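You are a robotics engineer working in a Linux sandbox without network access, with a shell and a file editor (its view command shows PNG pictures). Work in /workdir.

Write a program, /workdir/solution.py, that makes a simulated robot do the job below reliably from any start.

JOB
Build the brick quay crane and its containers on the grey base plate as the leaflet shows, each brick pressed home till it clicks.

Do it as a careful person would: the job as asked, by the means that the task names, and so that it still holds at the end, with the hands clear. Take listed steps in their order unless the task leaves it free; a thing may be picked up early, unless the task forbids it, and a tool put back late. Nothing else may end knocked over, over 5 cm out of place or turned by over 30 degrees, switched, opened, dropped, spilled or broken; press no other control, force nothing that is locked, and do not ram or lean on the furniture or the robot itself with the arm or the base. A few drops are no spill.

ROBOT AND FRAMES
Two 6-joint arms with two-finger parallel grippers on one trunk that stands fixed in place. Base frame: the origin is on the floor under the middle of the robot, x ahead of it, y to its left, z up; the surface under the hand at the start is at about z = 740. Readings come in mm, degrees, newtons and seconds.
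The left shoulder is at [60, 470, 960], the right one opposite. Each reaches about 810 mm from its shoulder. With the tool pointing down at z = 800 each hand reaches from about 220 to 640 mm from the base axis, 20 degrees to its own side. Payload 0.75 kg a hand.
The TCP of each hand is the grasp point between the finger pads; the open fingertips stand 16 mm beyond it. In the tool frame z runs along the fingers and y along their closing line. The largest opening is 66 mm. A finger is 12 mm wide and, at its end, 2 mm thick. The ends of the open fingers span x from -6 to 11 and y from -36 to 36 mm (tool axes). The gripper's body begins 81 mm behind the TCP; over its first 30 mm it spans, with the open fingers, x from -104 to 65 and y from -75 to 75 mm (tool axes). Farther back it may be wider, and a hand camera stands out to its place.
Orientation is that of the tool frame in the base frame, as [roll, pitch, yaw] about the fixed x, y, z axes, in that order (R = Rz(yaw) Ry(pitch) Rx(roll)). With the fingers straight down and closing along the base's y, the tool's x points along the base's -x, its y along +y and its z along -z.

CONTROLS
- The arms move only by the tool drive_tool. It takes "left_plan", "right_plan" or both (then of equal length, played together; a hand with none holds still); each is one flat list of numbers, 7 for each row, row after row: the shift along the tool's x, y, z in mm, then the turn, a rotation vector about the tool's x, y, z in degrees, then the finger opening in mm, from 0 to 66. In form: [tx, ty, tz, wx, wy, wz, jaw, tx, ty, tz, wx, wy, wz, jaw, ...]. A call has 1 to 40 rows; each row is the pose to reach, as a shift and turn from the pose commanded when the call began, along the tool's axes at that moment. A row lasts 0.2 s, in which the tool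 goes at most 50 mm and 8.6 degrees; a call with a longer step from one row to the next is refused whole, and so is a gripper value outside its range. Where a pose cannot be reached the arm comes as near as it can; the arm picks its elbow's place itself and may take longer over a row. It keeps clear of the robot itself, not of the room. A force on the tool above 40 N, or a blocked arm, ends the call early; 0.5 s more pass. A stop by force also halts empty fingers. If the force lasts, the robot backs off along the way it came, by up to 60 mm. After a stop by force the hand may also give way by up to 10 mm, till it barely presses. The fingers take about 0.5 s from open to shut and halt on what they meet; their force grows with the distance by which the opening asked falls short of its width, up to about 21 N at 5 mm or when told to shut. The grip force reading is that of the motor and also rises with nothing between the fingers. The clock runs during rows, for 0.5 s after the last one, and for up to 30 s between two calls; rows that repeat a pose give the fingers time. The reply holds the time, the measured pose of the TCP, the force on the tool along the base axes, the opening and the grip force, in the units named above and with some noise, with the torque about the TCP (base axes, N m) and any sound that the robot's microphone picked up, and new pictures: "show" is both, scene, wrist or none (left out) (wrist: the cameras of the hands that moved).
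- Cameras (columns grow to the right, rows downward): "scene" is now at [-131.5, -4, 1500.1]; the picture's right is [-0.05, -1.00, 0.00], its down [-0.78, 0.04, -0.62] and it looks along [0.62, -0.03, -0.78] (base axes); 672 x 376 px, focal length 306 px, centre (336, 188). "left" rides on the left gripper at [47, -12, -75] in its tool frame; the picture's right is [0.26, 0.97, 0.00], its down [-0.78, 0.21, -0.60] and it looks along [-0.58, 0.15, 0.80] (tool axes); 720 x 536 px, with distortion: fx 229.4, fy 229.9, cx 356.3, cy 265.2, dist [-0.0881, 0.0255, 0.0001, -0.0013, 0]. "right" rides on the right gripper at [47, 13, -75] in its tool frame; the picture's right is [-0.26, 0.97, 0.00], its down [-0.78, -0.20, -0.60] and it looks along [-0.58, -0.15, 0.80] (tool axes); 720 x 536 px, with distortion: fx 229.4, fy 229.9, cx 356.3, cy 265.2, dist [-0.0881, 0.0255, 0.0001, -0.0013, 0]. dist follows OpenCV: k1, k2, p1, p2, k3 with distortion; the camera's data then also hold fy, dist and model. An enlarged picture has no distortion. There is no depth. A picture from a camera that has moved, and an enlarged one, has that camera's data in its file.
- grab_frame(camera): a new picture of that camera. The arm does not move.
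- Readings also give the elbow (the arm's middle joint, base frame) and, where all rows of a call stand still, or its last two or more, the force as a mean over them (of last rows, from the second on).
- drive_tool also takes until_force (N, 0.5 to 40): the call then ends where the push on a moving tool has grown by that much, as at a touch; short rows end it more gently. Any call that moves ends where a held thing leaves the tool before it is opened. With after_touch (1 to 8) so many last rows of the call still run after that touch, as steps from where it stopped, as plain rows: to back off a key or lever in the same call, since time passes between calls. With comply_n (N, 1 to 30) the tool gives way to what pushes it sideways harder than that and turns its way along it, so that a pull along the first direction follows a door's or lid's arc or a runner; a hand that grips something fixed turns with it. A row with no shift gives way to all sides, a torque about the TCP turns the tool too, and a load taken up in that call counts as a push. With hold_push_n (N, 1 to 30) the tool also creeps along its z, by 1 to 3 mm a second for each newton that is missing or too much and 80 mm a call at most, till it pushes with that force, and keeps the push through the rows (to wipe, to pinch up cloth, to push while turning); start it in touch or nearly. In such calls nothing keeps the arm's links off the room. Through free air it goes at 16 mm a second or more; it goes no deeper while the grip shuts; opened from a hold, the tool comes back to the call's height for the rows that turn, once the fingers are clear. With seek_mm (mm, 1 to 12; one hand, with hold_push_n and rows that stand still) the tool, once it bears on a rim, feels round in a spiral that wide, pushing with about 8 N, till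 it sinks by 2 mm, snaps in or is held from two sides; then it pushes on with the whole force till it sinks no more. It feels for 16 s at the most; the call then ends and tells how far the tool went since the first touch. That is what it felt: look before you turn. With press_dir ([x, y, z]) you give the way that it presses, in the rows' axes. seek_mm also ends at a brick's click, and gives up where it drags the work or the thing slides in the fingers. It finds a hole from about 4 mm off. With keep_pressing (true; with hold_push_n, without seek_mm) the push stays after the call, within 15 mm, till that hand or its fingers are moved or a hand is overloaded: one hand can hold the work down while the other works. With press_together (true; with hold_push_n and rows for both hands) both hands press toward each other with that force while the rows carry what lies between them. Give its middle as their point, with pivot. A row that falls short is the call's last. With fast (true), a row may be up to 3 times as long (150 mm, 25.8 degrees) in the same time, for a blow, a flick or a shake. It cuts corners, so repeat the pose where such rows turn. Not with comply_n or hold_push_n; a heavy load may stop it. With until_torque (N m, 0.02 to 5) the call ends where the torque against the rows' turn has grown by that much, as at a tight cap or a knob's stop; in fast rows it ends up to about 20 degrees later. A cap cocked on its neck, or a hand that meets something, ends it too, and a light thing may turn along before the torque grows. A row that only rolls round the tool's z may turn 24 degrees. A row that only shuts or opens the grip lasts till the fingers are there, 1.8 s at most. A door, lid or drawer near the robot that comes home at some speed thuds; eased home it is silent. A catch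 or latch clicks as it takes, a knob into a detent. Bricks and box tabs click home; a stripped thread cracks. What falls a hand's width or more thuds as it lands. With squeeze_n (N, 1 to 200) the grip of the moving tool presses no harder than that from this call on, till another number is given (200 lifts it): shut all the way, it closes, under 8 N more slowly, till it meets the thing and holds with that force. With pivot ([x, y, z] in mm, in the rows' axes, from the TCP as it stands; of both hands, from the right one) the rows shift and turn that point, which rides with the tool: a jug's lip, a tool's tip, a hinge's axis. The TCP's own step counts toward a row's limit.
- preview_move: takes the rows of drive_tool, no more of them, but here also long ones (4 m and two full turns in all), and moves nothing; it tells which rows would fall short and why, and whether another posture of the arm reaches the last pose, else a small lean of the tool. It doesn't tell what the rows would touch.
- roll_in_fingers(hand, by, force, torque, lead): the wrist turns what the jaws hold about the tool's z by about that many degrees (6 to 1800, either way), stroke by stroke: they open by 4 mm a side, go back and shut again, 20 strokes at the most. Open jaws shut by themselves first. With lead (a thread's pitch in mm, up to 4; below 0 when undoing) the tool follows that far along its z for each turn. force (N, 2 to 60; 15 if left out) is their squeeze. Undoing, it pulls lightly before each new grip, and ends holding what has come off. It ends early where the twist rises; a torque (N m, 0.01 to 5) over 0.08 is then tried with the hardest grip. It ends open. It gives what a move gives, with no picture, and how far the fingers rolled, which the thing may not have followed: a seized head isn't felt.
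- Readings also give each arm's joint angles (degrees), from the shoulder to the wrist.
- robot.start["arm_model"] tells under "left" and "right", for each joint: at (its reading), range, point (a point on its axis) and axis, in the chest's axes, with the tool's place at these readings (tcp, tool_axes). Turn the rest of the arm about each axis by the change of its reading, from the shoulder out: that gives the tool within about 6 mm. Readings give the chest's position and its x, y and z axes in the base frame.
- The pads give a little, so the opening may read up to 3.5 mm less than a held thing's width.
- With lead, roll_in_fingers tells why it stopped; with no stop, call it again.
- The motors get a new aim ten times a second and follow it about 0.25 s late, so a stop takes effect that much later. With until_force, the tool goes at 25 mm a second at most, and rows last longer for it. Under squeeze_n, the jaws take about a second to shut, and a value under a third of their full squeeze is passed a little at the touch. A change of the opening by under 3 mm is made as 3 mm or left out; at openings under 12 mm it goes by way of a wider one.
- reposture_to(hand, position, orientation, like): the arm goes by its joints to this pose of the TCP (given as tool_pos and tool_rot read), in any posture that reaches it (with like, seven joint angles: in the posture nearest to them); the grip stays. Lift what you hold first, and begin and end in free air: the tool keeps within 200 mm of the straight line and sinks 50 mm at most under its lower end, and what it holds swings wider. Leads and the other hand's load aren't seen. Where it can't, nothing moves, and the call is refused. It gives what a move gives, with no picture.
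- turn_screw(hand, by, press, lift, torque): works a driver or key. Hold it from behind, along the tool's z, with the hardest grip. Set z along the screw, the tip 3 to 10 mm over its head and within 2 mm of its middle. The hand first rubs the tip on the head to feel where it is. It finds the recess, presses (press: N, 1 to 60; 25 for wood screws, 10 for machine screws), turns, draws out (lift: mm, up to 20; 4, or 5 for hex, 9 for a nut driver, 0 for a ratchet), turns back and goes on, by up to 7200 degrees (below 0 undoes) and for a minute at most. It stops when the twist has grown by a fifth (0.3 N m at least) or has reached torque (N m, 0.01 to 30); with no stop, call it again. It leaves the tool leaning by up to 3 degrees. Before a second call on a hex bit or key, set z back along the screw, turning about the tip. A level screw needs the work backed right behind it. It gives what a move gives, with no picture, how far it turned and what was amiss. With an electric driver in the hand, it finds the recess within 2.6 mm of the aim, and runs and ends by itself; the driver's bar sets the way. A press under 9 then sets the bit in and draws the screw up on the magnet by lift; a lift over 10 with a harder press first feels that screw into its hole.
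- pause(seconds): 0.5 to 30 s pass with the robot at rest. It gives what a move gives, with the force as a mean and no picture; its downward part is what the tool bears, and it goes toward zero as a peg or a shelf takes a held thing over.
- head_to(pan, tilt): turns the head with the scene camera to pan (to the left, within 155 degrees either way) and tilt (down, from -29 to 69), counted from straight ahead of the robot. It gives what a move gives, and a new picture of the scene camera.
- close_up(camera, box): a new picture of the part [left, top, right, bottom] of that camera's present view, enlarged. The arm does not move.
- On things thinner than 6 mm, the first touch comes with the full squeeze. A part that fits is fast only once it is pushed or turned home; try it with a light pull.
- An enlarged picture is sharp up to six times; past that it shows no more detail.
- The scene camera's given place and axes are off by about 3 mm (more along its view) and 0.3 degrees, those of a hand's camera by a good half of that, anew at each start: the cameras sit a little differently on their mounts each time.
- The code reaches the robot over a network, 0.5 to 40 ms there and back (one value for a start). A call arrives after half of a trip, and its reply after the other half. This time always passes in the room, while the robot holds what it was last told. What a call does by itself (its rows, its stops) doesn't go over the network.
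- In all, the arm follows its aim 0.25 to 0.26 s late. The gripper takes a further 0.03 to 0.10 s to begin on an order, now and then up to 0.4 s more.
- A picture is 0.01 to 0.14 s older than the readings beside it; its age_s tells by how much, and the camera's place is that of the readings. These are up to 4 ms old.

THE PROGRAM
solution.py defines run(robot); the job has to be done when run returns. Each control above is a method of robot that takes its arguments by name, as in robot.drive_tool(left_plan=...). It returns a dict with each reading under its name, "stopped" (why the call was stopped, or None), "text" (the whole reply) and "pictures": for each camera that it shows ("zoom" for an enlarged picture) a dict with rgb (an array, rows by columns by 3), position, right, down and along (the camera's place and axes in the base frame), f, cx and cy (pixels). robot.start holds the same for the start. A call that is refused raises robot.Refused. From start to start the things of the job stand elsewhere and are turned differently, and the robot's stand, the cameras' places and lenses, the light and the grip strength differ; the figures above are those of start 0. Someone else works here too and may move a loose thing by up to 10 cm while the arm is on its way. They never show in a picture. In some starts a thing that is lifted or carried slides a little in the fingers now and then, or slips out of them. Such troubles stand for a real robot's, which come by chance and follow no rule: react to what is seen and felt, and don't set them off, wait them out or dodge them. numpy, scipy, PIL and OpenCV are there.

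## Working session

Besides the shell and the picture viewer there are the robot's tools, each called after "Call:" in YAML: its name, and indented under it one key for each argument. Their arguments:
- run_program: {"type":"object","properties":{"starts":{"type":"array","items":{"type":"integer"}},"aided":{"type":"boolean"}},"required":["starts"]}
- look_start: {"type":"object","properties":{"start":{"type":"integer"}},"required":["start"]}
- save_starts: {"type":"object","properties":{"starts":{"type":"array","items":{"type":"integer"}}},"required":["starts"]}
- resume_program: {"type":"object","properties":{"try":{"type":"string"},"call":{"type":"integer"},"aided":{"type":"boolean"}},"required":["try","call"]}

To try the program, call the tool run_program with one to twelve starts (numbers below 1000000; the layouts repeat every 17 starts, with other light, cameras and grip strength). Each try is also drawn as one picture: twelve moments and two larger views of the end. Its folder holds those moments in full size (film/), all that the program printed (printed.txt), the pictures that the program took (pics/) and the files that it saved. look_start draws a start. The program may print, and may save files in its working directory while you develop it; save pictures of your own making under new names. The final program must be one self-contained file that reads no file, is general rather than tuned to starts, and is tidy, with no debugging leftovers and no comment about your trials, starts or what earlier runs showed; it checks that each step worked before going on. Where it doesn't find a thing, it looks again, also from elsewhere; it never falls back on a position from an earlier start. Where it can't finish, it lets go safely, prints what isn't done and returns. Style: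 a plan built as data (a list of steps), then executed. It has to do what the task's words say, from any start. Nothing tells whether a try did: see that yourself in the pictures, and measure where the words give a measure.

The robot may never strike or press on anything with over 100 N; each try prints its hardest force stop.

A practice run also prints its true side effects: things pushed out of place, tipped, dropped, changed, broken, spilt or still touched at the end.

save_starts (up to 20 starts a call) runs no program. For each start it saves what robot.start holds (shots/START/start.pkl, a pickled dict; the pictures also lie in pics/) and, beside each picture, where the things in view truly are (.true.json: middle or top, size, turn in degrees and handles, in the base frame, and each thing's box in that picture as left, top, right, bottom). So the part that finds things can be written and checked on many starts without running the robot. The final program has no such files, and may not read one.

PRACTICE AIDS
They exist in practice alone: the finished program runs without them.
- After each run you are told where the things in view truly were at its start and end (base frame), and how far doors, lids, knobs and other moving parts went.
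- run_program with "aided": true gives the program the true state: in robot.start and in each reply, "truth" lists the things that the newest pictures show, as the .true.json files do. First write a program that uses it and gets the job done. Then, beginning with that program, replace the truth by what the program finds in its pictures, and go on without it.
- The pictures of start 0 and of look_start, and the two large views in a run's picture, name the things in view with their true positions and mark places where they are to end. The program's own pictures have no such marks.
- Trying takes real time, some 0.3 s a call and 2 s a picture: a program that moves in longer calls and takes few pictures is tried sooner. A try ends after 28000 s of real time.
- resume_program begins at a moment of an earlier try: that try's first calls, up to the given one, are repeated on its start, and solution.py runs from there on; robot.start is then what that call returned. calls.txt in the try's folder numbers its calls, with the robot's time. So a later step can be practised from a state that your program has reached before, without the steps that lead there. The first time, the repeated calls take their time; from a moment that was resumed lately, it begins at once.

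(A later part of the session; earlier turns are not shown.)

```bash
cd /workdir && cat src/40_arm.py src/50_hand.py
```

```text
# ---------------------------------------------------------------------------------------------- the arms

class Trouble(Exception):
    """A step went otherwise than planned."""


class Stopped(Trouble):
    """The robot ended a move by itself."""


class Rig:
    """The robot, its newest readings and the number of clicks that it has heard."""

    def __init__(self, robot):
        self.robot, self.readings, self.clicks = robot, robot.start, 0

    def call(self, control, **arguments):
        try:
            reply = getattr(self.robot, control)(**arguments)
        except self.robot.Refused as refusal:
            raise Trouble(f"{control} was refused: {refusal}") from refusal
        if "right_tool_pos" in reply:
            self.readings = reply
        self.clicks += str(reply.get("heard")).count("click")
        return reply

    def close_up(self, camera, box):
        return Picture(self.call("close_up", camera=camera, box=[int(round(v)) for v in box])["pictures"]["zoom"])


DOWN = np.diag([-1.0, 1.0, -1.0, 1.0])          # the tool with its fingers down
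UPPER_ARM_OFFSET = 11.2                         # the upper arm leans this much more than its joint reads
TRUNK_FRONT, TRUNK_TOP = 222.0, 835.0           # the robot keeps a gripper's body out of this corner
ROW_TURN = 7.5
STIFFNESS = np.array([4.9, 4.9, 4.9, 2.0, 2.0, 2.0])        # N m for each degree that a joint trails its command


class Arm:
    """One arm.  Its joints are swing, shoulder, elbow, forearm roll, wrist pitch and wrist roll."""

    def __init__(self, rig, side):
        self.rig, self.side = rig, side
        start = rig.robot.start
        model = start["arm_model"][side]
        points = np.array(list(model["point"]) + [model["tcp"]]) + start["chest position"]
        self.shoulder = points[1]
        self.lengths = norm(np.diff(points[1::2], axis=0))
        self.ranges = np.delete(np.array(model["range"], float), 2, axis=0)
        self.ranges[1:3] += [[UPPER_ARM_OFFSET], [-UPPER_ARM_OFFSET]]
        self.ranges[[2, 4], 0] = 10             # keeps the elbow and the wrist from being straight
        self.errors = np.zeros(9)               # what the joints' readings and the shoulder's place are off by
        self.trail = np.zeros(6)                # how much more than foreseen the joints trail after a descent
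        self.aim, self.jaw, self.anchored = self.read_pose(), self.gap, False

    def read(self, name):
        return np.array(self.rig.readings[f"{self.side}_{name}"], float)

    def read_pose(self):
        return pose(self.read("tool_pos"), Rotation.from_euler("xyz", self.read("tool_rot"), degrees=True).as_matrix())

    @property
    def gap(self):
        return float(np.clip(self.read("finger_gap"), 0, 66))

    @property
    def joints(self):
        return self.solve(self.read_pose())

    @property
    def pose(self):
        return self.true_tool(self.joints, self.errors)

    def solve(self, tools):
        """The joints that give these poses to an arm without errors."""
        upper, fore, hand = self.lengths
        x, y, z = np.moveaxis(tools[..., :3, 3] - hand * tools[..., :3, 2] - self.shoulder, -1, 0)
        elbow = np.arccos(np.clip((x * x + y * y + z * z - upper ** 2 - fore ** 2) / (2 * upper * fore), -1, 1))
        lean = np.arctan2(np.hypot(x, y), z) - np.arctan2(fore * np.sin(elbow), upper + fore * np.cos(elbow))
        swing = np.arctan2(y, x)
        forearm = Rotation.from_euler("ZY", np.stack([swing, lean + elbow], -1).reshape(-1, 2)).inv().as_matrix()
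        wrist = np.moveaxis(forearm.reshape(tools[..., :3, :3].shape) @ tools[..., :3, :3], (-2, -1), (0, 1))
        return np.degrees(np.stack([swing, lean, elbow, np.arctan2(wrist[1, 2], wrist[0, 2]),
                                    np.arccos(np.clip(wrist[2, 2], -1, 1)), np.arctan2(wrist[2, 1], -wrist[2, 0])], -1))

    def tool(self, joints):
        upper = Rotation.from_euler("ZY", joints[:2], degrees=True).as_matrix()
        fore = upper @ turn(y=joints[2])
        hand = fore @ Rotation.from_euler("ZYZ", joints[3:], degrees=True).as_matrix()
        return pose(self.shoulder + self.lengths @ [upper[:, 2], fore[:, 2], hand[:, 2]], hand)

    def true_tool(self, joints, errors):
        return pose(errors[6:]) @ self.tool(joints + errors[:6])

    def joints_for(self, tools):
        return self.solve(pose(-self.errors[6:]) @ tools) - self.errors[:6]

    def spare(self, tools):
        """How many degrees these poses leave to the joint that is nearest its limit."""
        return (np.ptp(self.ranges, axis=1) / 2 - np.abs(self.joints_for(tools) - self.ranges.mean(1))).min(-1)

    def drawn_in(self, tool, reach=597.0):
        """The pose, shifted level toward the shoulder as far as it takes to be within reach."""
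        wrist = apply(tool, (0, 0, -self.lengths[2])) - self.shoulder - self.errors[6:]
        excess = max(0.0, norm(wrist[:2]) - np.sqrt(reach ** 2 - wrist[2] ** 2))
        return pose(-excess * wrist * (1, 1, 0) / norm(wrist[:2])) @ tool

    def line(self, first, last, count):
        """Poses along a straight line, turning the way that the wrist can."""
        places = np.linspace(first[:3, 3], last[:3, 3], count + 1)[1:]
        postures = np.linspace(self.joints_for(first), self.joints_for(last), count + 1)[1:]
        return [self.drawn_in(pose(place, self.true_tool(joints, self.errors)[:3, :3]), 602.0)
                for place, joints in zip(places, postures)]

    def jacobian(self, joints, point):
        """How a point that rides on the tool moves, in mm for each degree of each joint."""
        here = apply(self.tool(joints), point)
        return np.array([apply(self.tool(joints + step), point) - here for step in 0.01 * np.eye(6)]).T / 0.01

    def sag(self, joints):
        reach = norm((self.tool(joints)[:3, 3] - self.shoulder)[:2])
        return np.array([0, 0.16 + 0.0021 * reach, 0.3, 0, 0, 0])

    @property
    def command(self):
        if not self.anchored:
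            self.anchor()
        return self.solve(self.aim)

    def play(self, commands):
        """Plays joint commands, one in each row."""
        for first in range(0, len(commands), 20):
            aims = np.array([self.tool(command) for command in commands[first:first + 20]])
            rows = [np.r_[offset_of(shift), self.jaw] for shift in inverse(self.aim) @ aims]
            reply = self.rig.call("drive_tool", **{f"{self.side}_plan": np.ravel(rows).tolist()})
            self.aim = aims[-1]
            if reply["stopped"]:
                self.aim, self.anchored = self.read_pose(), False
                raise Stopped(f"the {self.side} arm stopped: {reply['stopped']}")

    def anchor(self):
        """Rows count from the robot's own last command, which is not known at the start and after a stop."""
        aim = self.tool(self.joints - self.sag(self.joints))
        self.rig.call("reposture_to", hand=self.side, position=aim[:3, 3].tolist(), like=self.read("joint angles").tolist(),
                      orientation=Rotation.from_matrix(aim[:3, :3]).as_euler("xyz", degrees=True).tolist())
        self.aim, self.anchored = aim, True

    def steps_through(self, commands, pace):
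        """Rows from the present command through these ones, at most `pace` mm apart."""
        rows = [self.command]
        for command in commands:
            step = offset_of(inverse(self.tool(rows[-1])) @ self.tool(command))
            count = int(max(norm(step[:3]) / pace, norm(step[3:]) / ROW_TURN, np.abs(command - rows[-1]).max() / 12)) + 1
            rows += list(np.linspace(rows[-1], command, count + 1)[1:])
        return rows[1:]

    def move(self, *tools, pace=40.0):
        """Takes the tool through these poses, to within a few mm."""
        if self.spare(np.array(tools)).min() < 0:
            raise Trouble(f"the {self.side} arm cannot reach that far")
        rows = self.steps_through([joints - self.sag(joints) for joints in self.joints_for(np.array(tools))], pace)
        self.play(rows + rows[-1:])
        if norm(self.pose[:3, 3] - tools[-1][:3, 3]) > 25:
            self.anchored = False
            raise Trouble(f"the {self.side} arm fell short")

    def rise(self, height):
        here = self.pose
        rows = self.steps_through([joints - self.sag(joints) for joints in self.joints_for(np.array(
            [self.drawn_in(raised(here, share * height), 603.0) for share in (0.3, 0.6, 1)]))], 12)
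        self.play(rows)

    def descend(self, goal, height=25.0, lands=False):
        """Comes straight down to the goal, slowly and with each joint turning one way, so that friction repeats."""
        if self.spare(goal) < 0:
            raise Trouble(f"the {self.side} arm cannot reach that far")
        joints = self.joints_for(goal)
        rates = self.jacobian(joints, TIP)
        ways = [np.r_[np.linalg.solve(rates[:, :3], height * UP - rates[:, 3:] @ wrist), wrist] for wrist in ((2, 2, 2), (2, -2, 2))]
        way = max(ways, key=lambda way: way[2])
        sag = self.sag(joints)
        foreseen = sag + np.clip(way, -1, 1) * (0.17, 0.7 * sag[1], 0.45, 0.15, 0.2, 0.15)
        command = joints - foreseen - self.trail
        self.play(self.steps_through([command + way], 15) + [command + share * way for share in np.linspace(0.9, 0, 10)])
        miss = self.joints - joints
        if lands:
            miss -= way * (rates @ miss)[2] / height
        self.trail += miss * (0.45 if norm(rates @ miss) < 1.5 else 0.85)

    def press(self, force, point):
        """Pushes straight down, from where the tool rests, with a point that rides on it."""
        joints = self.joints
        torques = -force * np.degrees(self.jacobian(joints, point)[2]) / 1000
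        friction = 0.7 * self.sag(joints) * (force > 0)
        rows = list(np.linspace(self.command, joints - self.sag(joints) + friction + torques / STIFFNESS, 6)[1:])
        self.play(rows + rows[-1:])

    def press_home(self, point, forces):
        """Presses harder and harder till a click is heard, and lets up again."""
        clicks = self.rig.clicks
        try:
            for force in forces:
                if self.rig.clicks == clicks:
                    self.press(force, point)
        except Stopped:
            pass
        self.press(0, point)
        return self.rig.clicks > clicks

    def set_jaw(self, opening):
        self.jaw = float(opening)
        self.play([self.command] * 2)


# ---------------------------------------------------------------------------------------------- the hands' cameras

HAND_VIEW = (120, 0, 600, 357)
ERROR_SPREAD = np.array([1, 0.4, 0.5, 2, 1.2, 2, 7, 7, 3])


class Hand(Arm):
    """An arm with its camera.  Whatever it sees standing on the table teaches it its own errors."""

    def __init__(self, rig, side):
        super().__init__(rig, side)
        self.lens = Picture(rig.robot.start["pictures"][side])
        self.given_mount = self.mount = inverse(self.read_pose()) @ self.lens.pose
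        self.doubt = np.diag(ERROR_SPREAD ** 2)
        self.load = None                        # the held part, in the tool's frame
        self.calibrated = False

    def camera(self, picture, errors=None):
        joints = self.solve(picture.pose @ inverse(self.given_mount))
        return self.true_tool(joints, self.errors if errors is None else errors) @ self.mount

    def look(self, box=HAND_VIEW):
        return self.rig.close_up(self.side, box)

    def fingers(self):
        return finger_shape(round(self.gap)), inverse(self.mount)

    def screens(self):
        return [self.fingers()] + ([(shape_of(self.load.name), inverse(self.mount) @ self.load.pose)] if self.load else [])

    def find_mount(self, pictures):
        """Measures where the camera sits from the open fingertips."""
        tips, shifts = finger_shape(self.gap, FINGER_CUTS[:2]), []
        for picture in pictures:
            fits = [fit_shape(picture, tips, inverse(self.given_mount) @ offset(x, y), (), (7, 4, 2, 1.2), (3, 3, 2, 0.1, 0.1, 0.1))
                    for x, y in product((-2.5, 0, 2.5), repeat=2)]
            shifts.append(inverse(max(fits, key=lambda fit: fit.score).pose)[:3, 3])
        self.mount = pose(np.median(shifts, axis=0), self.given_mount[:3, :3])

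    def sensitivity(self, picture, expected):
        """How the arm's errors shift and turn a thing that is seen, along the thing's own axes."""
        seen_at = inverse(self.camera(picture)) @ expected
        return np.array([offset_of(inverse(expected) @ self.camera(picture, self.errors + step) @ seen_at)
                         for step in 0.01 * np.eye(9)]).T / 0.01

    def learn(self, picture, fit, expected):
        """A Kalman step.  A thing that has been moved still tells the table's height and tilt."""
        self.doubt += np.diag((0.015 * ERROR_SPREAD) ** 2)
        slopes = self.sensitivity(picture, expected)
        miss = offset_of(inverse(expected) @ self.camera(picture) @ fit.pose)
        for shift, spin in ((2, 0.7), (50, 20)):
            spread = slopes @ self.doubt @ slopes.T + 4 * fit.doubt + np.diag(np.square([shift, shift, 0.5, 0.25, 0.25, spin]))
            if miss @ np.linalg.solve(spread, miss) < 20:
                gain = self.doubt @ slopes.T @ np.linalg.inv(spread)
                self.errors, self.doubt = self.errors - gain @ miss, self.doubt - gain @ slopes @ self.doubt
                return

    def locate(self, picture, shape, expected, reach):
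        """Fits a thing that stands on the table within `reach` of where it is expected; the pose is the room's."""
        screens = self.screens()
        slopes = self.sensitivity(picture, expected)
        unsure = np.sqrt(np.diag(slopes @ self.doubt @ slopes.T))
        size = np.ptp(shape.hulls[0][:, 0])
        guess = inverse(self.camera(picture)) @ expected
        guesses = [guess @ offset(z=z, rz=yaw) for z in either_way(2 * unsure[2], 250 / size)
                   for yaw in either_way(2 * unsure[5] + reach / 4, 160 / size)]
        fits = [fit_shape(picture, shape, found.pose, screens, slack=(20, 20, 0.4 + 2 * unsure[2], 0.15, 0.15, 10))
                for found in search_near(picture, shape, guesses, reach + 2.5 * unsure[:2].max(), screens, keep=4)]
        best = max(fits, key=lambda fit: fit.worth, default=Fit(guess, 0.0, 0))
        if best.score < FOUND:
            return Fit(expected, 0.0, 0)
        free = fit_shape(picture, shape, best.pose, screens, (1.5, 1))
        if free.score > 0.6 and free.count > 150:
            self.learn(picture, free, expected)
        level = inverse(self.camera(picture)) @ standing(self.camera(picture) @ best.pose)
        best = fit_shape(picture, shape, level, screens, (2.5, 1.5, 1), (20, 20, 0.4, 0.25, 0.25, 10))
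        return best._replace(pose=self.camera(picture) @ best.pose)

    def grip(self, part):
        """Shuts the fingers on a part, which they centre and square."""
        self.set_jaw(0)
        if abs(self.gap + 1.5 - KINDS[part.name].width * PITCH) > 3:
            self.set_jaw(opening_for(part.name))
            raise Trouble(f"the fingers did not get hold of the {part.name}")
        held = inverse(self.pose) @ part.pose
        squaring = turn(*np.degrees(np.cross(held[:3, 1], (0, np.sign(held[1, 1]), 0))))
        self.load = Part(part.name, pose(held[:3, 3] * (1, 0, 1), squaring @ held[:3, :3]))

    def release(self, opening):
        self.set_jaw(opening)
        self.load = None

    def look_at_load(self):
        name, held = self.load
        pixels = self.lens.project(apply(inverse(self.mount) @ held, shape_of(name).hulls[0]))
        return self.look(np.clip([pixels.min(0) - 16, pixels.max(0) + 22], 0, self.lens.size).ravel())

    def measure_load(self):
        """Finds where the held part sits.  The pads leave it free to slide along them and to pitch."""
        if self.gap < 8:
            raise Trouble(f"the {self.load.name} has left the fingers")
        name, picture, screens = self.load.name, self.look_at_load(), [self.fingers()]
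        shape, spin = shape_of(name), 3 if name == "black drum" else 0.4
        depth = 1 if KINDS[name].width > 1 else 0.03        # a narrow part's size tells little of its distance

        def best_fit(guesses, reach, axes, slack):
            fits = [fit_shape(picture, shape, found.pose, screens, (6, 4, 2.5, 1.5), slack)
                    for found in search_near(picture, shape, guesses, reach, screens, 3, axes)]
            return max(fits, key=lambda fit: fit.score, default=Fit(guesses[0], 0.0, 0))

        guess = inverse(self.mount) @ self.load.pose
        fit = best_fit([guess], 2.5, (0, 1), (2, 1, depth, 0.4, 1, spin))
        if fit.score < FOUND + 0.1 or norm((fit.pose - guess)[:3, 3]) > 1.2:
            slid = best_fit([guess @ offset(ry=pitch) for pitch in either_way(24, 3)], 12, (0, 2), (3, 1, 3, 0.4, 4, spin))
            fit = slid if slid.score > fit.score + 0.08 else fit
        self.load = Part(name, self.mount @ fit.pose)
        return fit


def either_way(limit, step):
    count = int(limit / step + 0.5)
    return np.arange(-count, count + 1) * step
```

```bash
cd /workdir && cat src/60_planner.py src/70_builder.py
```

```text
# ---------------------------------------------------------------------------------------------- choosing grasps and ways

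HOVER = 55.0
CLEARANCE = 22.0
RELAY_COST = 2.5

# A hand takes the part that stands at `source` by a grasp (the tool's pose in the part's frame) and with this opening.
# It puts it down at a place on the table or, with no place, fits it at a seat in the base plate's frame.
Carry = namedtuple("Carry", "cost hand source grasp opening place seat", defaults=[None] * 6)


def opening_for(name):
    return KINDS[name].width * PITCH + 16


def is_flat(name):
    return KINDS[name].height == PLATE


@lru_cache(maxsize=None)
def grasps_of(name, along, most_lean, most_roll):
    """Grasps across the part's width, with their leans and rolls.  A flat part is taken right down at the table."""
    tip = 0.0 if is_flat(name) else 6.0
    half = (KINDS[name].height - tip) / 2
    along = 5.0 if KINDS[name].form == "slope" else along
    options = np.array(list(product((0, 180), either_way(most_lean, 6), either_way(most_roll * (tip > 0), 7))))
    grasps = []
    for flip, lean, roll in options:
        height = tip + half * np.cos(np.radians(lean)) + 5.1 * np.sin(np.radians(abs(lean))) + 0.3 * abs(roll)
        attitude = offset(along, 0, height, rz=flip) @ offset(rx=roll) @ offset(ry=lean) @ DOWN
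        grasps.append(attitude @ offset(-PAD_X, 0, half - TIP_Z))
    return np.array(grasps), np.abs(options[:, 1]), np.abs(options[:, 2])


def turned(name, matrix, span=360):
    """The poses in which the part stands just as it does in this one."""
    return matrix @ np.array([offset(rz=yaw) for yaw in range(0, span, symmetry(name))])


def carried(points, tools):
    return points @ tools[:, :3, :3].transpose(0, 2, 1) + tools[:, None, :3, 3]


def tool_costs(hand, tools, gap, ground, least_spare=0.8):
    """What speaks against working at each of these poses: joints near their limits, and things in the way."""
    spare = np.minimum(hand.spare(tools), hand.spare(raised(tools, 30)) + 3)
    usable = spare > least_spare
    costs = np.where(usable, 0.04 * np.maximum(least_spare + 8 - spare, 0) ** 2, np.inf)
    for margin, weight, most in ((2, 0.4, 40), (8, 0.08, 10)):
        costs[usable] += weight * np.clip(ground.depth(carried(hand_points(gap, margin), tools[usable])), 0, most)
    x, _, z = carried(BODY_POINTS, tools[usable]).T
    costs[usable] += np.maximum(np.where(x < TRUNK_FRONT, TRUNK_TOP, TABLE + 6) - z, 0).max(0, initial=0)
    return costs


def best_picks(hand, name, places, grasps, gap, ground):
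    """For each place and grasp: the least cost of taking the part, and the part's pose that goes with it."""
    sources = turned(name, places[:, None])
    costs = tool_costs(hand, sources[:, :, None] @ grasps, gap, ground)
    return costs.min(1), np.take_along_axis(sources, costs.argmin(1)[..., None, None], 1)


def loose_picks(hand, part, ground):
    """The best ways to take a part that is only to be moved.  If need be it is taken aslant or off its middle."""
    name, kind = part.name, KINDS[part.name]
    twists = () if kind.form == "round" else (25, -25) if kind.length == 2 else (25, -25, 40, -40)
    alongs = either_way(half_size(name)[0] - PITCH, 32 if kind.length > 4 else 16) if kind.length > 3 else [0.0]
    picks = []
    for along, twist in [(along, 0) for along in alongs] + [(0.0, twist) for twist in twists]:
        grasps, leans, rolls = grasps_of(name, along, 54, 14)
        grasps, opening = offset(rz=twist) @ grasps, opening_for(name) + 0.45 * abs(twist)
        (costs,), (sources,) = best_picks(hand, name, part.pose[None], grasps, opening, ground)
        costs += (leans / 30) ** 2 + (rolls / 8) ** 2 + (twist / 16) ** 2 + (along / 70) ** 2
        picks += [Carry(costs[k], hand, sources[k], grasps[k], opening) for k in np.argsort(costs)[:6]]
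    return sorted(picks, key=lambda pick: pick.cost)[:16]


def free_places(name, ground, hands, plate):
    """Poses with room for the part and the fingers on the bare table, close to the hands and the base plate."""
    spots = np.mgrid[220:700:20, -600:500:20].reshape(2, -1).T
    spine = np.linspace(-1, 1, 9)[:, None] * np.r_[np.ptp(half_size(name)), 0, 0]
    distances = [norm(spots - point[:2]) for point in (plate[:3, 3], *(hand.shoulder for hand in hands))]
    distances[0] = distances[0] + 250
    places = set()
    for yaw in range(0, symmetry(name), 15):
        room = ground.room[ground.cells(spots[:, None] + (spine @ turn(z=yaw).T)[:, :2])].min(1) - half_size(name)[1]
        for pair, wanted in product(combinations(distances, 2), (25, 70)):
            order = np.argsort(np.max(pair, axis=0) + 4 * np.maximum(wanted - room, 0))
            places.update((*spots[k], yaw) for k in order[room[order] > 14][:6])
    return np.array([offset(x, y, TABLE, rz=yaw) for x, y, yaw in sorted(places)]).reshape(-1, 4, 4)


def last_carries(hands, step, places, plate, ground):
    """The best carry from each of the places to the step's seat."""
    name, gap = step.kind, opening_for(step.kind)
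    grasps, leans, _ = grasps_of(name, studs_under(step).mean(0)[0], 30, 0)
    seats = turned(name, pose(seat_of(step)), 180)
    tools = plate @ seats[:, None] @ grasps
    # The camera sees more of the studs from over the plate's middle.
    outlook = norm((tools @ (47, 0, 0, 1) - plate[:, 3])[..., :2]) / 150
    best = [Carry(np.inf)] * len(places)
    for hand in hands:
        placing = tool_costs(hand, tools, gap - 4, ground, 4) + outlook - outlook.min() + (leans / 13) ** 2
        good = np.argsort(placing.min(0))[:len(grasps) if len(places) == 1 else 8]
        costs, sources = best_picks(hand, name, places, grasps[good], gap, ground)
        costs += placing.min(0)[good]
        for i, k in enumerate(costs.argmin(1)):
            if costs[i, k] < best[i].cost:
                best[i] = Carry(costs[i, k], hand, sources[i, k], grasps[good[k]], gap, None, seats[placing[:, good[k]].argmin()])
    return best


def best_relay(hands, step, part, plate, ground, later_ground):
    """The best carry to a free place, counting what it will cost to go on from there when the step is due."""
    places, best = free_places(part.name, later_ground, hands, plate), Carry(np.inf)
    onward = np.minimum([carry.cost for carry in last_carries(hands, step, places, plate, later_ground)],
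                        10 + norm((places - plate)[:, :2, 3]) / 100)
    for pick in [pick for hand in hands for pick in loose_picks(hand, part, ground)]:
        if RELAY_COST + pick.cost < best.cost and len(places):
            costs = RELAY_COST + pick.cost + tool_costs(pick.hand, places @ pick.grasp, pick.opening, ground, 3) + onward
            best = min(best, pick._replace(cost=costs.min(), place=places[costs.argmin()]), key=lambda carry: carry.cost)
    return best


def next_carry(hands, step, part, plate, ground):
    """The first carry on the cheapest way of a loose part to its seat."""
    direct, = last_carries(hands, step, part.pose[None], plate, ground)
    if direct.cost < RELAY_COST:
        return direct
    return min(direct, best_relay(hands, step, part, plate, ground, ground), key=lambda carry: carry.cost)


def plan_way(hand, goal, ground):
    """Poses that lead the tool to the goal: up, across and down, no higher and no farther round than need be."""
    points = hand_points(round(max(hand.gap, hand.jaw)), 0)
    if hand.load:
        points = np.vstack([points, apply(hand.load.pose, shape_of(hand.load.name).edges[::5, :3])])
    start, ground, ways = hand.pose, ground.grown(CLEARANCE), []
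    for level, pull in product(TABLE + np.array([75, 100, 125, 150, 180, 220, 280, 350]), (0, 50, 120)):
        first, last = (hand.drawn_in(pose([-pull * (end[0, 3] > 450), 0, max(level - end[2, 3], 0)]) @ end) for end in (start, goal))
        way, cost = [], 2.0 * pull
        for here, there in ((start, first), (first, last), (last, goal)):
            length = norm((there - here)[:3, 3]) + np.abs(hand.joints_for(there) - hand.joints_for(here)).max()
            leg = np.array(hand.line(here, there, int(length / 35) + 1))
            cost += length * (1 + np.clip(ground.depth(carried(points, leg)), 0, 60).mean() + 1000 * (hand.spare(leg).min() < 0))
            way += list(leg) if length > 1 or there is goal else []
        ways.append((cost, way))
    return min(ways, key=lambda way: way[0])[1]


# ---------------------------------------------------------------------------------------------- building

HEAD_VIEWS = ((-6, 52), (-18, 54), (8, 50))
ON_STUDS = 2.6                                  # a part is aimed this high over its seat, so that it lands lightly
ALIGNED = 0.9                                   # the studs take a part from this far off
SEATED = 0.9                                    # a part that is home is seen no higher over its seat
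TAPS, CARRIES, ATTEMPTS = 30, 8, 5


def stud_miss(step, placed):
    """How far beside its stud the worst socket is, and how high the highest, at this pose in the seat's frame."""
    shifts = apply(placed, studs_under(step)) - studs_under(step)
    return norm(shifts[:, :2]).max(), shifts[:, 2].max()


class Builder:
    """Knows what lies where, and carries the steps out."""

    def __init__(self, robot):
        self.rig = Rig(robot)
        self.hands = [Hand(self.rig, side) for side in ("left", "right")]
        self.at_work = list(self.hands)
        self.plate, self.built, self.loose = None, (), []
        self.bare_ground = Ground(np.zeros(MAP_SIZE, np.float32), np.zeros(MAP_SIZE, bool))

    def ground(self, without=None, before=None):
        """All that stands on the table, now or when a later step is due."""
        parts = [part for part in self.loose if part is not without]
        if self.plate is not None:
            steps = PLAN[:PLAN.index(before)] if before else self.built
            parts += [Part("base plate", self.plate)] + [Part(step.kind, self.plate @ pose(seat_of(step))) for step in steps]
        return self.bare_ground.with_parts(parts)

    # ------------------------------------------------------------------ getting about

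    def travel(self, hand, goal):
        self.park(but=hand)
        self.at_work = [hand]
        hand.move(*plan_way(hand, goal, self.ground()))

    def park(self, but=None):
        for hand in [hand for hand in self.at_work if hand is not but]:
            hand.move(*plan_way(hand, offset(330, hand.shoulder[1], TABLE + 350) @ DOWN, self.ground()))
            self.at_work.remove(hand)

    # ------------------------------------------------------------------ looking

    def survey(self):
        """Finds the base plate and the loose parts with the head, which turns further while any is missing."""
        self.park()
        names = [step.kind for step in PLAN if step not in self.built]
        for hand in self.hands:
            if hand.load:
                names.remove(hand.load.name)
        findings = []
        for pan, tilt in HEAD_VIEWS:
            wide = Picture(self.rig.call("head_to", pan=pan, tilt=tilt)["pictures"]["scene"])
            tile = wide.size * wide.f / SURVEY_FOCUS
            centres = [wide.centre + 0.97 * tile * shift for shift in product((-1, 0, 1), (-0.5, 0.5))]
            survey = Survey(stitch(wide, [self.rig.close_up("scene", np.r_[at - tile / 2, at + tile / 2]) for at in centres]))
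            plate = survey.find_plate(self.built)
            if plate is not None:
                findings.append((plate, survey.find_parts(names) if names else [], survey.ground()))
                if len(findings[-1][1]) == len(names):
                    break
        if not findings:
            raise Trouble("the base plate is not to be seen")
        self.plate, self.loose, self.bare_ground = max(findings, key=lambda finding: len(finding[1]))
        if not self.built and self.plate[1, 0] > 0:
            self.plate = self.plate @ offset(rz=180)        # the leaflet's front is the side toward the robot

    def calibrate(self, hand):
        """Shows the hand's camera some of the parts from four sides."""
        hand.jaw, pictures, ground = 66.0, [], self.ground().grown(CLEARANCE)
        spots = np.array([part.pose[:2, 3] for part in self.loose] + [self.plate[:2, 3]])
        costs = norm(spots - hand.shoulder[:2]) / 100
        for yaw in np.sign(hand.shoulder[1]) * np.array([0, 40, -50, -120]):
            views = np.array([hand.drawn_in(offset(*spot, TABLE + 115, rz=yaw) @ DOWN, 560) for spot in spots])
            best = np.argmin(costs + tool_costs(hand, views, 66, ground))
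            costs += 2 * (norm(spots - spots[best]) < 70)
            self.travel(hand, views[best])
            pictures.append(hand.look())
        hand.find_mount(pictures)
        things = [(shape_of(part.name), part.pose) for part in self.loose] + [(shape_of("base plate", self.built), self.plate)]
        for picture in pictures:
            for shape, at in sorted(things, key=lambda thing: norm((hand.camera(picture) - thing[1])[:3, 3]))[:8]:
                if picture.shows(picture.project(apply(inverse(hand.camera(picture)) @ at, 10 * UP)), 40):
                    hand.locate(picture, shape, at, 6)
        hand.calibrated = True

    def find_part(self, hand, name, expected, reach):
        fit = hand.locate(hand.look(), shape_of(name), standing(expected), reach)
        if not fit.score:
            raise Trouble(f"the {name} is not where it was")
        return fit.pose

    def find_plate(self, hand, reach):
        """The base plate as this hand sees it.  Its studs look alike, so it must fit worse one stud farther on."""
        picture, shape = hand.look(), shape_of("base plate", self.built)
        fit = hand.locate(picture, shape, self.plate, reach)
        seen_at = inverse(hand.camera(picture)) @ fit.pose
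        rivals = [fit_shape(picture, shape, seen_at @ pose(PITCH * way), hand.screens(), (1,), (1, 1, 0.1, 0.1, 0.1, 0.1))
                  for way in ring(4) if reach > 3]
        self.rivals = [round(rival.worth) for rival in [fit] + rivals]
        if not fit.score or any(rival.worth > 1.03 * fit.worth for rival in rivals):
            raise Trouble("the base plate is not where it was")
        self.plate = standing(fit.pose)
        return fit.pose

    # ------------------------------------------------------------------ handling

    def pick(self, hand, part, source, grasp):
        hand.jaw = opening_for(part.name)
        self.travel(hand, hand.drawn_in(raised(source @ grasp, HOVER)))
        seen = self.find_part(hand, part.name, source, 10)
        for allowed in (1.5, 2.0, 2.5):
            hand.descend(raised(seen @ grasp, -0.7 * is_flat(part.name)), lands=is_flat(part.name))
            seen = self.find_part(hand, part.name, seen, 3)
            along, across, above = apply(inverse(seen) @ hand.pose, TIP) - apply(grasp, TIP)
            if max(abs(along), abs(across) / 2, abs(above) * (1.5 if is_flat(part.name) else 0.7)) < allowed:
                break
        else:
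            raise Trouble(f"the fingers do not get down beside the {part.name}")
        hand.grip(Part(part.name, seen))
        self.loose = [other for other in self.loose if other is not part]
        hand.rise(HOVER)
        hand.measure_load()

    def put_down(self, hand, place):
        name = hand.load.name
        self.travel(hand, hand.drawn_in(raised(place @ inverse(hand.load.pose), HOVER)))
        hand.measure_load()
        hand.descend(raised(place, -0.5) @ inverse(hand.load.pose), lands=True)
        landed = hand.pose @ hand.load.pose
        if landed[2, 3] > TABLE + 4:
            raise Trouble(f"something lies where the {name} was to be put down")
        hand.release(opening_for(name))
        self.loose.append(Part(name, standing(landed)))
        hand.rise(HOVER)

    def fit_on(self, hand, step, seat):
        """Sets the held part on its studs, as often as it takes to meet them, and presses it home."""
        def measure(reach=2):
            plate = self.find_plate(hand, reach)
            hand.measure_load()
            return plate @ seat

        def miss():
            return stud_miss(step, inverse(target) @ hand.pose @ hand.load.pose)

        self.travel(hand, hand.drawn_in(raised(self.plate @ seat, 35) @ inverse(hand.load.pose)))
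        target, blind = measure(5), 3
        for _ in range(TAPS):
            hand.descend(target @ offset(z=ON_STUDS) @ inverse(hand.load.pose), lands=True)
            blind += 1
            if miss()[0] > ALIGNED + 0.4 and blind < 4:
                continue
            target, blind = measure(), 0
            if miss()[0] > ALIGNED:
                continue
            clicked = hand.press_home(apply(hand.load.pose, studs_under(step).mean(0)), (12, 20, 26))
            target = measure()
            if clicked or miss()[1] < ON_STUDS:
                hand.release(opening_for(step.kind) - 4)
                hand.rise(45)
                return clicked
        raise Trouble(f"the {step.kind} does not go onto its studs")

    def push_home(self, hand, step, seat):
        """Pushes on the part's top with shut fingers, over each group of studs that holds it."""
        studs = studs_under(step)
        spots = [studs.mean(0)] if np.ptp(studs[:, 0]) < 4 * PITCH else [studs[:4].mean(0), studs[-4:].mean(0)]
        posture, clicked = hand.pose[:3, :3], False
        hand.set_jaw(0)
        for spot in spots:
            top = apply(self.find_plate(hand, 2) @ seat, spot + KINDS[step.kind].height * UP)
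            hand.descend(pose(top - UP, posture) @ pose(-TIP), lands=True)
            clicked = hand.press_home(TIP, (15, 24, 30, 36, 44))
            hand.rise(35)
        hand.set_jaw(66)
        return clicked

    def make_carry(self, part, carry, step):
        if not carry.hand.calibrated:
            return self.calibrate(carry.hand)
        self.pick(part, carry)
        if carry.place is None:
            self.fit_on(carry.hand, step, carry.seat)
        else:
            self.put_down(carry.hand, carry.place, carry.opening)

    def carry_aside(self, step, chosen):
        """The carry for a part that this step would wall in, if there is one."""
        def pick_cost(part, before):
            return min(loose_picks(hand, part, self.ground(part, before))[0].cost for hand in self.hands)

        later = PLAN[PLAN.index(step) + 1:]
        for part in self.loose:
            due = [other for other in later if other.kind == part.name]
            if due and part is not chosen and norm((part.pose - self.plate @ pose(seat_of(step)))[:2, 3]) < 150:
                if pick_cost(part, later[0]) > max(2.5, pick_cost(part, step) + 0.5):
                    carry = best_relay(self.hands, due[-1], part, self.plate, self.ground(part), self.ground(part, due[-1]))
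                    if carry.cost < np.inf:
                        return part, carry
        return None

    def build(self, step):
        for _ in range(CARRIES):
            options = [(part, next_carry(self.hands, step, part, self.plate, self.ground(part)))
                       for part in self.loose if part.name == step.kind]
            if not options:
                raise Trouble(f"no {step.kind} is to be seen")
            part, carry = min(options, key=lambda option: option[1].cost + norm((option[0].pose - self.plate)[:2, 3]) / 300)
            if carry.cost == np.inf:
                raise Trouble(f"the {step.kind} is out of reach")
            self.make_carry(*(self.carry_aside(step, part) or (part, carry)), step)
            if step in self.built:
                return
        raise Trouble(f"no good way is found for the {step.kind}")

    def recover(self):
        """Gets the hands clear and empty, and looks at everything anew."""
        for hand in self.at_work:
            if hand.load and hand.gap < 8:
                hand.release(40)
            hand.rise(40)
        self.survey()
        for hand in self.hands:
            if hand.load:
                name, held = hand.load
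                places = turned(name, free_places(name, self.ground(), [hand.shoulder, self.plate[:3, 3]], 8)[:, None]).reshape(-1, 4, 4)
                self.put_down(hand, places[tool_costs(hand, places @ inverse(held), opening_for(name), self.ground()).argmin()])

    def carry_out(self, step):
        for attempt in range(ATTEMPTS):
            try:
                if attempt or self.plate is None:
                    self.recover()
                if step not in self.built:
                    self.build(step)
                return True
            except Trouble as trouble:
                print(f"panel {step.panel}, {step.kind}: {trouble}")
        return False


def run(robot):
    builder = Builder(robot)
    for step in PLAN:
        if not builder.carry_out(step):
            break
    try:
        builder.recover()
    except Trouble as trouble:
        print(trouble)
    if len(builder.built) < len(PLAN):
        print("not done:", ", ".join(f"{step.kind} (panel {step.panel})" for step in PLAN if step not in builder.built))
```

```bash
cd /workdir && cat dev/trace.py dev/mk.sh dev/t12.py dev/t11.py dev/tr.sh; cat dev/rp.py dev/see.py dev/load.py; ls runs
```

```text
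# ---- dev tracing
import pickle as _pk, time as _time, traceback as _tb
np.set_printoptions(precision=1,suppress=True,linewidth=220)
_LOG=[]; _TR=[]; _ST=dict(taps=0,pics=0,surveys=0,pushes=0,picks=0); _B=[]
def _t(*a): _TR.append('%4d '%len(_LOG)+' '.join(('%.2f'%x if isinstance(x,(float,np.floating)) else str(x)) for x in a))
def note(**k): _LOG[-1]['notes'].update(k)
_call0=Rig.call
def _call(self,control,**a):
    r=_call0(self,control,**a)
    e={k:v for k,v in r.items() if k not in('pictures','text')}
    e['extra']=[l for l in r['text'].split('\n') if not l.startswith(('left_','right_','chest','head pan','t:','left joints','right joints','truth','stops so far')) and 'times;' not in l]
    e['pictures']={c:{k:v for k,v in p.items() if k!='rgb'} for c,p in r.get('pictures',{}).items()}
    e['control']=control; e['args']=a; e['notes']={}; _ST['pics']+=len(e['pictures'])
    _LOG.append(e)
    if e['extra']: _t('      >>',e['extra'])
    return r
Rig.call=_call
def _wrap(cls,name,before=None,after=None):
    f=getattr(cls,name)
    def g(self,*a,**k):
        c=before(self,*a,**k) if before else None
        try: r=f(self,*a,**k)
        except Trouble as e:
            if not hasattr(e,'told'): e.told=1; _t('!!!!',name,e)
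            raise
        if after: after(self,r,c,*a,**k)
        return r
    setattr(cls,name,g)
def _count(k): _ST[k]+=1
def _xy(T): return np.r_[T[:2,3],yaw_of(T)]
def _hs(h): return dict(side=h.side,errors=h.errors.copy(),doubt=h.doubt.copy(),mount=h.mount,gap=h.gap,load=tuple(h.load) if h.load else None,trail=h.trail.copy(),given=(h.given_mount,h.shoulder,h.lengths))
_wrap(Builder,'__init__',after=lambda s,r,c,*a:_B.append(s))
_wrap(Builder,'build',lambda s,step:(_t('== STEP',PLAN.index(step),step.kind,'t=%.0f'%s.rig.readings['t']),note(state=dict(built=len(s.built),plate=s.plate,loose=[tuple(p) for p in s.loose],hands=[_hs(h) for h in s.hands]))))
_wrap(Builder,'survey',lambda s,*a:_count('surveys'),lambda s,r,c,*a:(_t('survey plate',_xy(s.plate),'loose',len(s.loose),'built',len(s.built)),note(survey=dict(plate=s.plate,loose=[tuple(p) for p in s.loose],built=len(s.built)))))
_wrap(Builder,'calibrate',lambda s,h:_t(' calibrate',h.side),lambda s,r,c,h:_t(' calibrated',h.errors,'mount',(h.mount-h.given_mount)[:3,3]))
_wrap(Builder,'pick',lambda s,h,p,src,g:(_count('picks'),_t(' pick',h.side,p.name,_xy(src),'tilt %.0f'%tilt_of(src@g@DOWN))))
_wrap(Builder,'put_down',lambda s,h,pl:_t(' put_down',h.side,_xy(pl)))
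_wrap(Builder,'fit_on',lambda s,h,*a:_t(' fit_on',h.side),lambda s,r,c,*a:_t(' fitted',r))
_wrap(Builder,'push_home',lambda s,h,*a:(_count('pushes'),_t(' push_home')),lambda s,r,c,*a:_t(' pushed',r))
_wrap(Builder,'find_plate',after=lambda s,r,c,h,reach:reach>3 and _t('   rivals',s.rivals))
_wrap(Hand,'locate',lambda h,pic,sh,ex,reach:note(locate=dict(_hs(h),expected=ex,reach=reach,shape=sh.key)),lambda h,f,c,pic,sh,ex,reach:(note(found=f.pose,after=h.errors.copy()),_t('   locate',f.score,f.count,offset_of(inverse(ex)@f.pose))))
_wrap(Hand,'measure_load',lambda h:_hs(h),lambda h,f,c:(note(load=c,found=h.load.pose),_t('   load',f.score,f.count,offset_of(inverse(c['load'][1])@h.load.pose),'gap',h.gap)))
_wrap(Hand,'grip',after=lambda h,r,c,p:_t('   grip',h.gap))
_wrap(Arm,'descend',after=lambda h,r,c,goal,*a,**k:(_count('taps'),_t('  descend miss',apply(h.pose,TIP)-apply(goal,TIP),'Fz',h.read('wrist_force')[2]),note(descend=dict(goal=h.joints_for(goal),got=h.joints,cmd=h.command,trail=h.trail.copy(),side=h.side))))
_wrap(Arm,'press',lambda h,f,p:h.pose,lambda h,r,c,f,p:_t('  press',f,'moved',apply(h.pose,p)-apply(c,p),'F',h.read('wrist_force')))
_so=shape_of
def shape_of(*a): s=_so(*a); s.key=(a[0],tuple(tuple(x) for x in a[1]) if a[1:] else ()); return s
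_sm=stud_miss
def stud_miss(step,placed):
    r=_sm(step,placed); s='   rel %s miss %.2f'%(offset_of(placed),r[0])
    if not _TR[-1].endswith(s): _t(s)
    return r
_run=run
def run(robot):
    t0=_time.time()
    try: _run(robot)
    except Exception: _t(_tb.format_exc()); print(_tb.format_exc())
    finally:
        _pk.dump(_LOG,open('log.pkl','wb')); open('trace.txt','w').write('\n'.join(_TR)+'\n')
        print('built',len(_B[0].built),'clicks',_B[0].rig.clicks,'calls',len(_LOG),_ST,'real %.0f'%(_time.time()-t0))
#!/bin/bash
# dev/mk.sh extra files... -> solution.py
cd /workdir; cat src/*.py "$@" > solution.py; python3 -m py_compile solution.py && echo ok
exec(open('/workdir/dev/rp.py').read())
def desc(k):
    g=k.grasp; roll=np.degrees(np.arcsin(g[2,1])); tw=np.degrees(np.arctan(-g[0,1]/g[1,1])); lean=np.degrees(np.arctan2(g[2,0],-g[2,2]))
    return k.hand.side[0].upper()+('%d'%round(lean) if abs(lean)>1 else '')+('r%d'%round(abs(roll)) if abs(roll)>1 else '')+('t%d'%round(abs(tw)) if abs(tw)>1 else '')+('a' if abs(apply(g,TIP)[0])>22 else '')
def one(n):
    h,t,parts=pickle.load(open('/workdir/dev/ground%d.pkl'%n,'rb')); parts=[Part(a,standing(b)) for a,b in parts]; P=parts.pop().pose
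    if P[1,0]>0: P=P@offset(rz=180)
    B=Builder(FakeRobot(n)); B.bare_ground=Ground(h,t); B.plate=P; B.loose=parts; out=[]; t0=time.time()
    def do(part,c,step):
        out.append(('[%s]'%part.name if part.name!=PLAN[len(B.built)].kind else '')+desc(c)+('(%s %.0f)'%(part.name,c.cost) if c.cost>(2.6 if c.place is None else 6.5) else '')+(' ' if c.place is None else '>'))
        B.loose=[q for q in B.loose if q is not part]
        if c.place is None: B.built+=(step,)
        else: B.loose.append(Part(part.name,c.place))
    B.make_carry=do
    for h in B.hands: h.calibrated=True
    for step in PLAN:
        try: B.build(step)
        except Trouble as e: out.append('<%s>'%e); B.built+=(step,)
    return '%2d %.0fs '%(n,time.time()-t0)+''.join(out)
if __name__=='__main__':
    from multiprocessing import Pool
    with Pool(2) as P:
        for r in P.imap(one,[int(a) for a in sys.argv[1:]] or range(17)): print(r)
exec(open('/workdir/dev/t9.py').read().split("def one")[0])
ims=[]
for n in range(17):
    p,T=mosaic(RUNS[n]); s=Survey(p); parts=[Part(*a) for a in pickle.load(open('/tmp/parts%d.pkl'%n,'rb'))]
    for a in parts: s.set_aside(shape_of(a.name),a.pose)
    g=s.ground(); pickle.dump((g.heights,g.table,[tuple(a) for a in parts]),open('/workdir/dev/ground%d.pkl'%n,'wb')); g=g.with_parts(parts)
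    im=cv2.applyColorMap(np.uint8(np.sqrt(np.clip(g.heights,0,280)/280)*255),cv2.COLORMAP_JET); im[g.heights==0]=0; im[g.table&(g.heights==0)]=200
    ims.append(im[::-1,::-1])
mont(ims,4,size=(460,244),rgb=False,labels=range(17))
#!/bin/bash
# tr.sh RUN from to [grep -v pattern]
awk -v a=$2 -v b=$3 '$1>=a && $1<=b' /workdir/runs/$1/trace.txt | grep -Ev "${4:-^$}" | sed -E 's/ +/ /g; s/\[ /[/; s/ \]/]/; s/-0\.( |\])/0\1/g; s/\.( |\])/\1/g' | cut -c1-170
exec(open('/workdir/dev/load.py').read())
class FakeRobot:
    def __init__(s,n):
        s.start=pickle.load(open('/workdir/shots/%d/start.pkl'%(n if os.path.exists('/workdir/shots/%d'%n) else n%17),'rb'))
def startof(d): return int(d.split('start')[1])
def hand_at(d,e,st):
    """a Hand in the state that a note recorded"""
    rig=Rig(FakeRobot(startof(d))); h=Hand(rig,st['side']); rig.readings={**rig.readings,**e,st['side']+'_finger_gap':st['gap']}
    h.errors,h.doubt,h.mount,h.trail=st['errors'].copy(),st['doubt'].copy(),st['mount'],st['trail']; h.load=Part(*st['load']) if st['load'] else None
    if 'given' in st: h.given_mount,h.shoulder,h.lengths=st['given']
    return h
def survey_pic(L,i):
    """the stitched picture of the last head_to at or before call i"""
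    k=max(j for j in range(i) if L[j]['control']=='head_to'); return stitch(picof(L[k]),[picof(e) for e in L[k+1:k+7]])
def heads(L): return [e['i'] for e in L if e['control']=='head_to']
def crop_at(p,xyz,w=500):
    c=p.project(apply(inverse(p.pose),xyz)); return cv2.getRectSubPix(p.rgb,(w,w*3//4),tuple(map(float,c.round())))
# see.py RUN call... : draws the logged fits
exec(open('/workdir/dev/rp.py').read())
def view(d,L,i,gain=1,marks=True):
    e=L[i-1]; N=e['notes']; p=picof(e)
    if 'load' in N:
        h=hand_at(d,e,N['load']); it=[(shape_of(h.load.name),inverse(h.mount)@N['found'],[h.fingers()]),(*h.fingers(),())]
    elif 'locate' in N:
        st=N['locate']; h=hand_at(d,e,st); sh=shape_of(st['shape'][0],tuple(Step(*x) for x in st['shape'][1])) if 'shape' in st else shape_of('base plate',tuple(PLAN[:st['built']]))
        it=[(sh,inverse(h.camera(p,N.get('after')))@N['found'],h.screens())]
    else: it=[]
    if gain!=1: p.rgb=np.uint8(255*(p.rgb/255.)**(1/gain))
    return draw(p,it if marks else [],1,dot=1)
if __name__=='__main__':
    ims=[]; lab=[]; gain=1; marks=True; size=(600,450); cols=3
    for a in sys.argv[1:]:
        if 'start' in a: d=a; L=loadrun(d)
        elif a[0]=='g': gain=float(a[1:])
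        elif a[0]=='m': marks=not marks
        elif a[0]=='s': size=(int(a[1:]),int(a[1:])*3//4)
        elif a[0]=='c': cols=int(a[1:])
        else: ims.append(view(d,L,int(a),gain,marks)); lab.append(d+' '+a)
    mont(ims,min(cols,len(ims)),size=size,labels=lab)
import glob,sys,pickle,time,json,os
sys.path.insert(0,'/workdir/dev')
from mont import mont
for _f in sorted(glob.glob('/workdir/src/*.py')): exec(compile(open(_f).read(),_f,'exec'))
np.set_printoptions(precision=2,suppress=True,linewidth=200)
MR=pose([46.62,11.65,-76.15],turn(-25.64,-33.38,100.82))
def draw(pic,items,scale=2,screens=(),crop=None,gain=1,dot=0):
    im=cv2.resize(np.clip(pic.rgb*float(gain),0,255).astype(np.uint8),None,fx=scale,fy=scale,interpolation=cv2.INTER_CUBIC); allp=[]
    for it in items:
        sh,T=it[:2]; e=visible_edges(pic,sh,T,it[2] if len(it)>2 else screens)
        px=(pic.project(apply(T,e[:,:3]))+.5)*scale-.5; allp.append(px)
        for p in px: cv2.circle(im,(int(round(p[0])),int(round(p[1]))),1 if scale>=2 else dot,(255,0,255),-1)
    if crop:
        a=np.vstack(allp); c=(a.min(0)+a.max(0))/2 if len(a) else np.array([100,100]); h=int(max(np.ptp(a,axis=0))*crop) if len(a) else 100
        im=cv2.getRectSubPix(im,(h,h),(float(int(c[0])),float(int(c[1]))))
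    return im
def six(T): return np.r_[T[:3,3],rotvec(T)]
def loadrun(d):
    d=glob.glob('/workdir/runs/'+d)[0]
    L=pickle.load(open(d+'/log.pkl','rb'))
    files=sorted(glob.glob(d+'/pics/*.png'),key=lambda f:int(os.path.basename(f).split('_')[0]))
    files=[f for f in files if not os.path.basename(f).startswith('000_')]
    k=0
    for i,e in enumerate(L):
        e['i']=i+1
        for c,p in e['pictures'].items():
            if k<len(files): e['file']=files[k]
            e['cam']=p; k+=1
    if k!=len(files): print('picture count differs',k,len(files))
    return L
def picof(e): return Picture(dict(e['cam'],rgb=cv2.imread(e['file'])[:,:,::-1]))
NAMES={'grey base plate':'base plate','red two-by-four brick':'red 2x4','blue two-by-four brick':'blue 2x4','green two-by-four brick':'green 2x4','white two-by-three brick':'white 2x3','black two-by-two brick':'black 2x2','yellow two-by-two brick':'yellow 2x2','blue two-by-two brick':'blue 2x2','red two-by-two brick':'red 2x2','clear blue two-by-two brick':'clear 2x2','yellow two-by-ten building plate':'yellow beam','black round brick':'black bollard','blue two-by-two sloped brick':'blue slope'}
def truepose(t): return pose([*t['centre'][:2],t['foot_top_z'][0]],turn(z=t['yaw']))
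NAMES.update({'white two-by-two building plate':'white roof','orange round brick':'orange lamp'})
def mosaic(d):
    L=loadrun(d); w=[e for e in L if 'wide' in e['notes']][0]
    return stitch(picof(w),[picof(e) for e in L if 'scan' in e['notes']][:6]),w['notes'].get('things') or w.get('truth')
002_start0
003_start0
005_start0
006_start0
007_start0
007_start2
008_start0
009_start10
009_start2
009_start4
010_start0
010_start14
011_start0
011_start1
011_start11
011_start3
011_start5
011_start6
011_start7
011_start8
011_start9
012_start14
013_start14
013_start3
014_start10
014_start12
014_start13
014_start14
014_start15
014_start16
014_start2
014_start4
015_start12
015_start15
015_start2
016_start13
016_start2
017_start0
017_start3
017_start5
018_start0
018_start12
018_start14
018_start16
018_start3
018_start5
018_start6
018_start8
019_start0
020_start0
```

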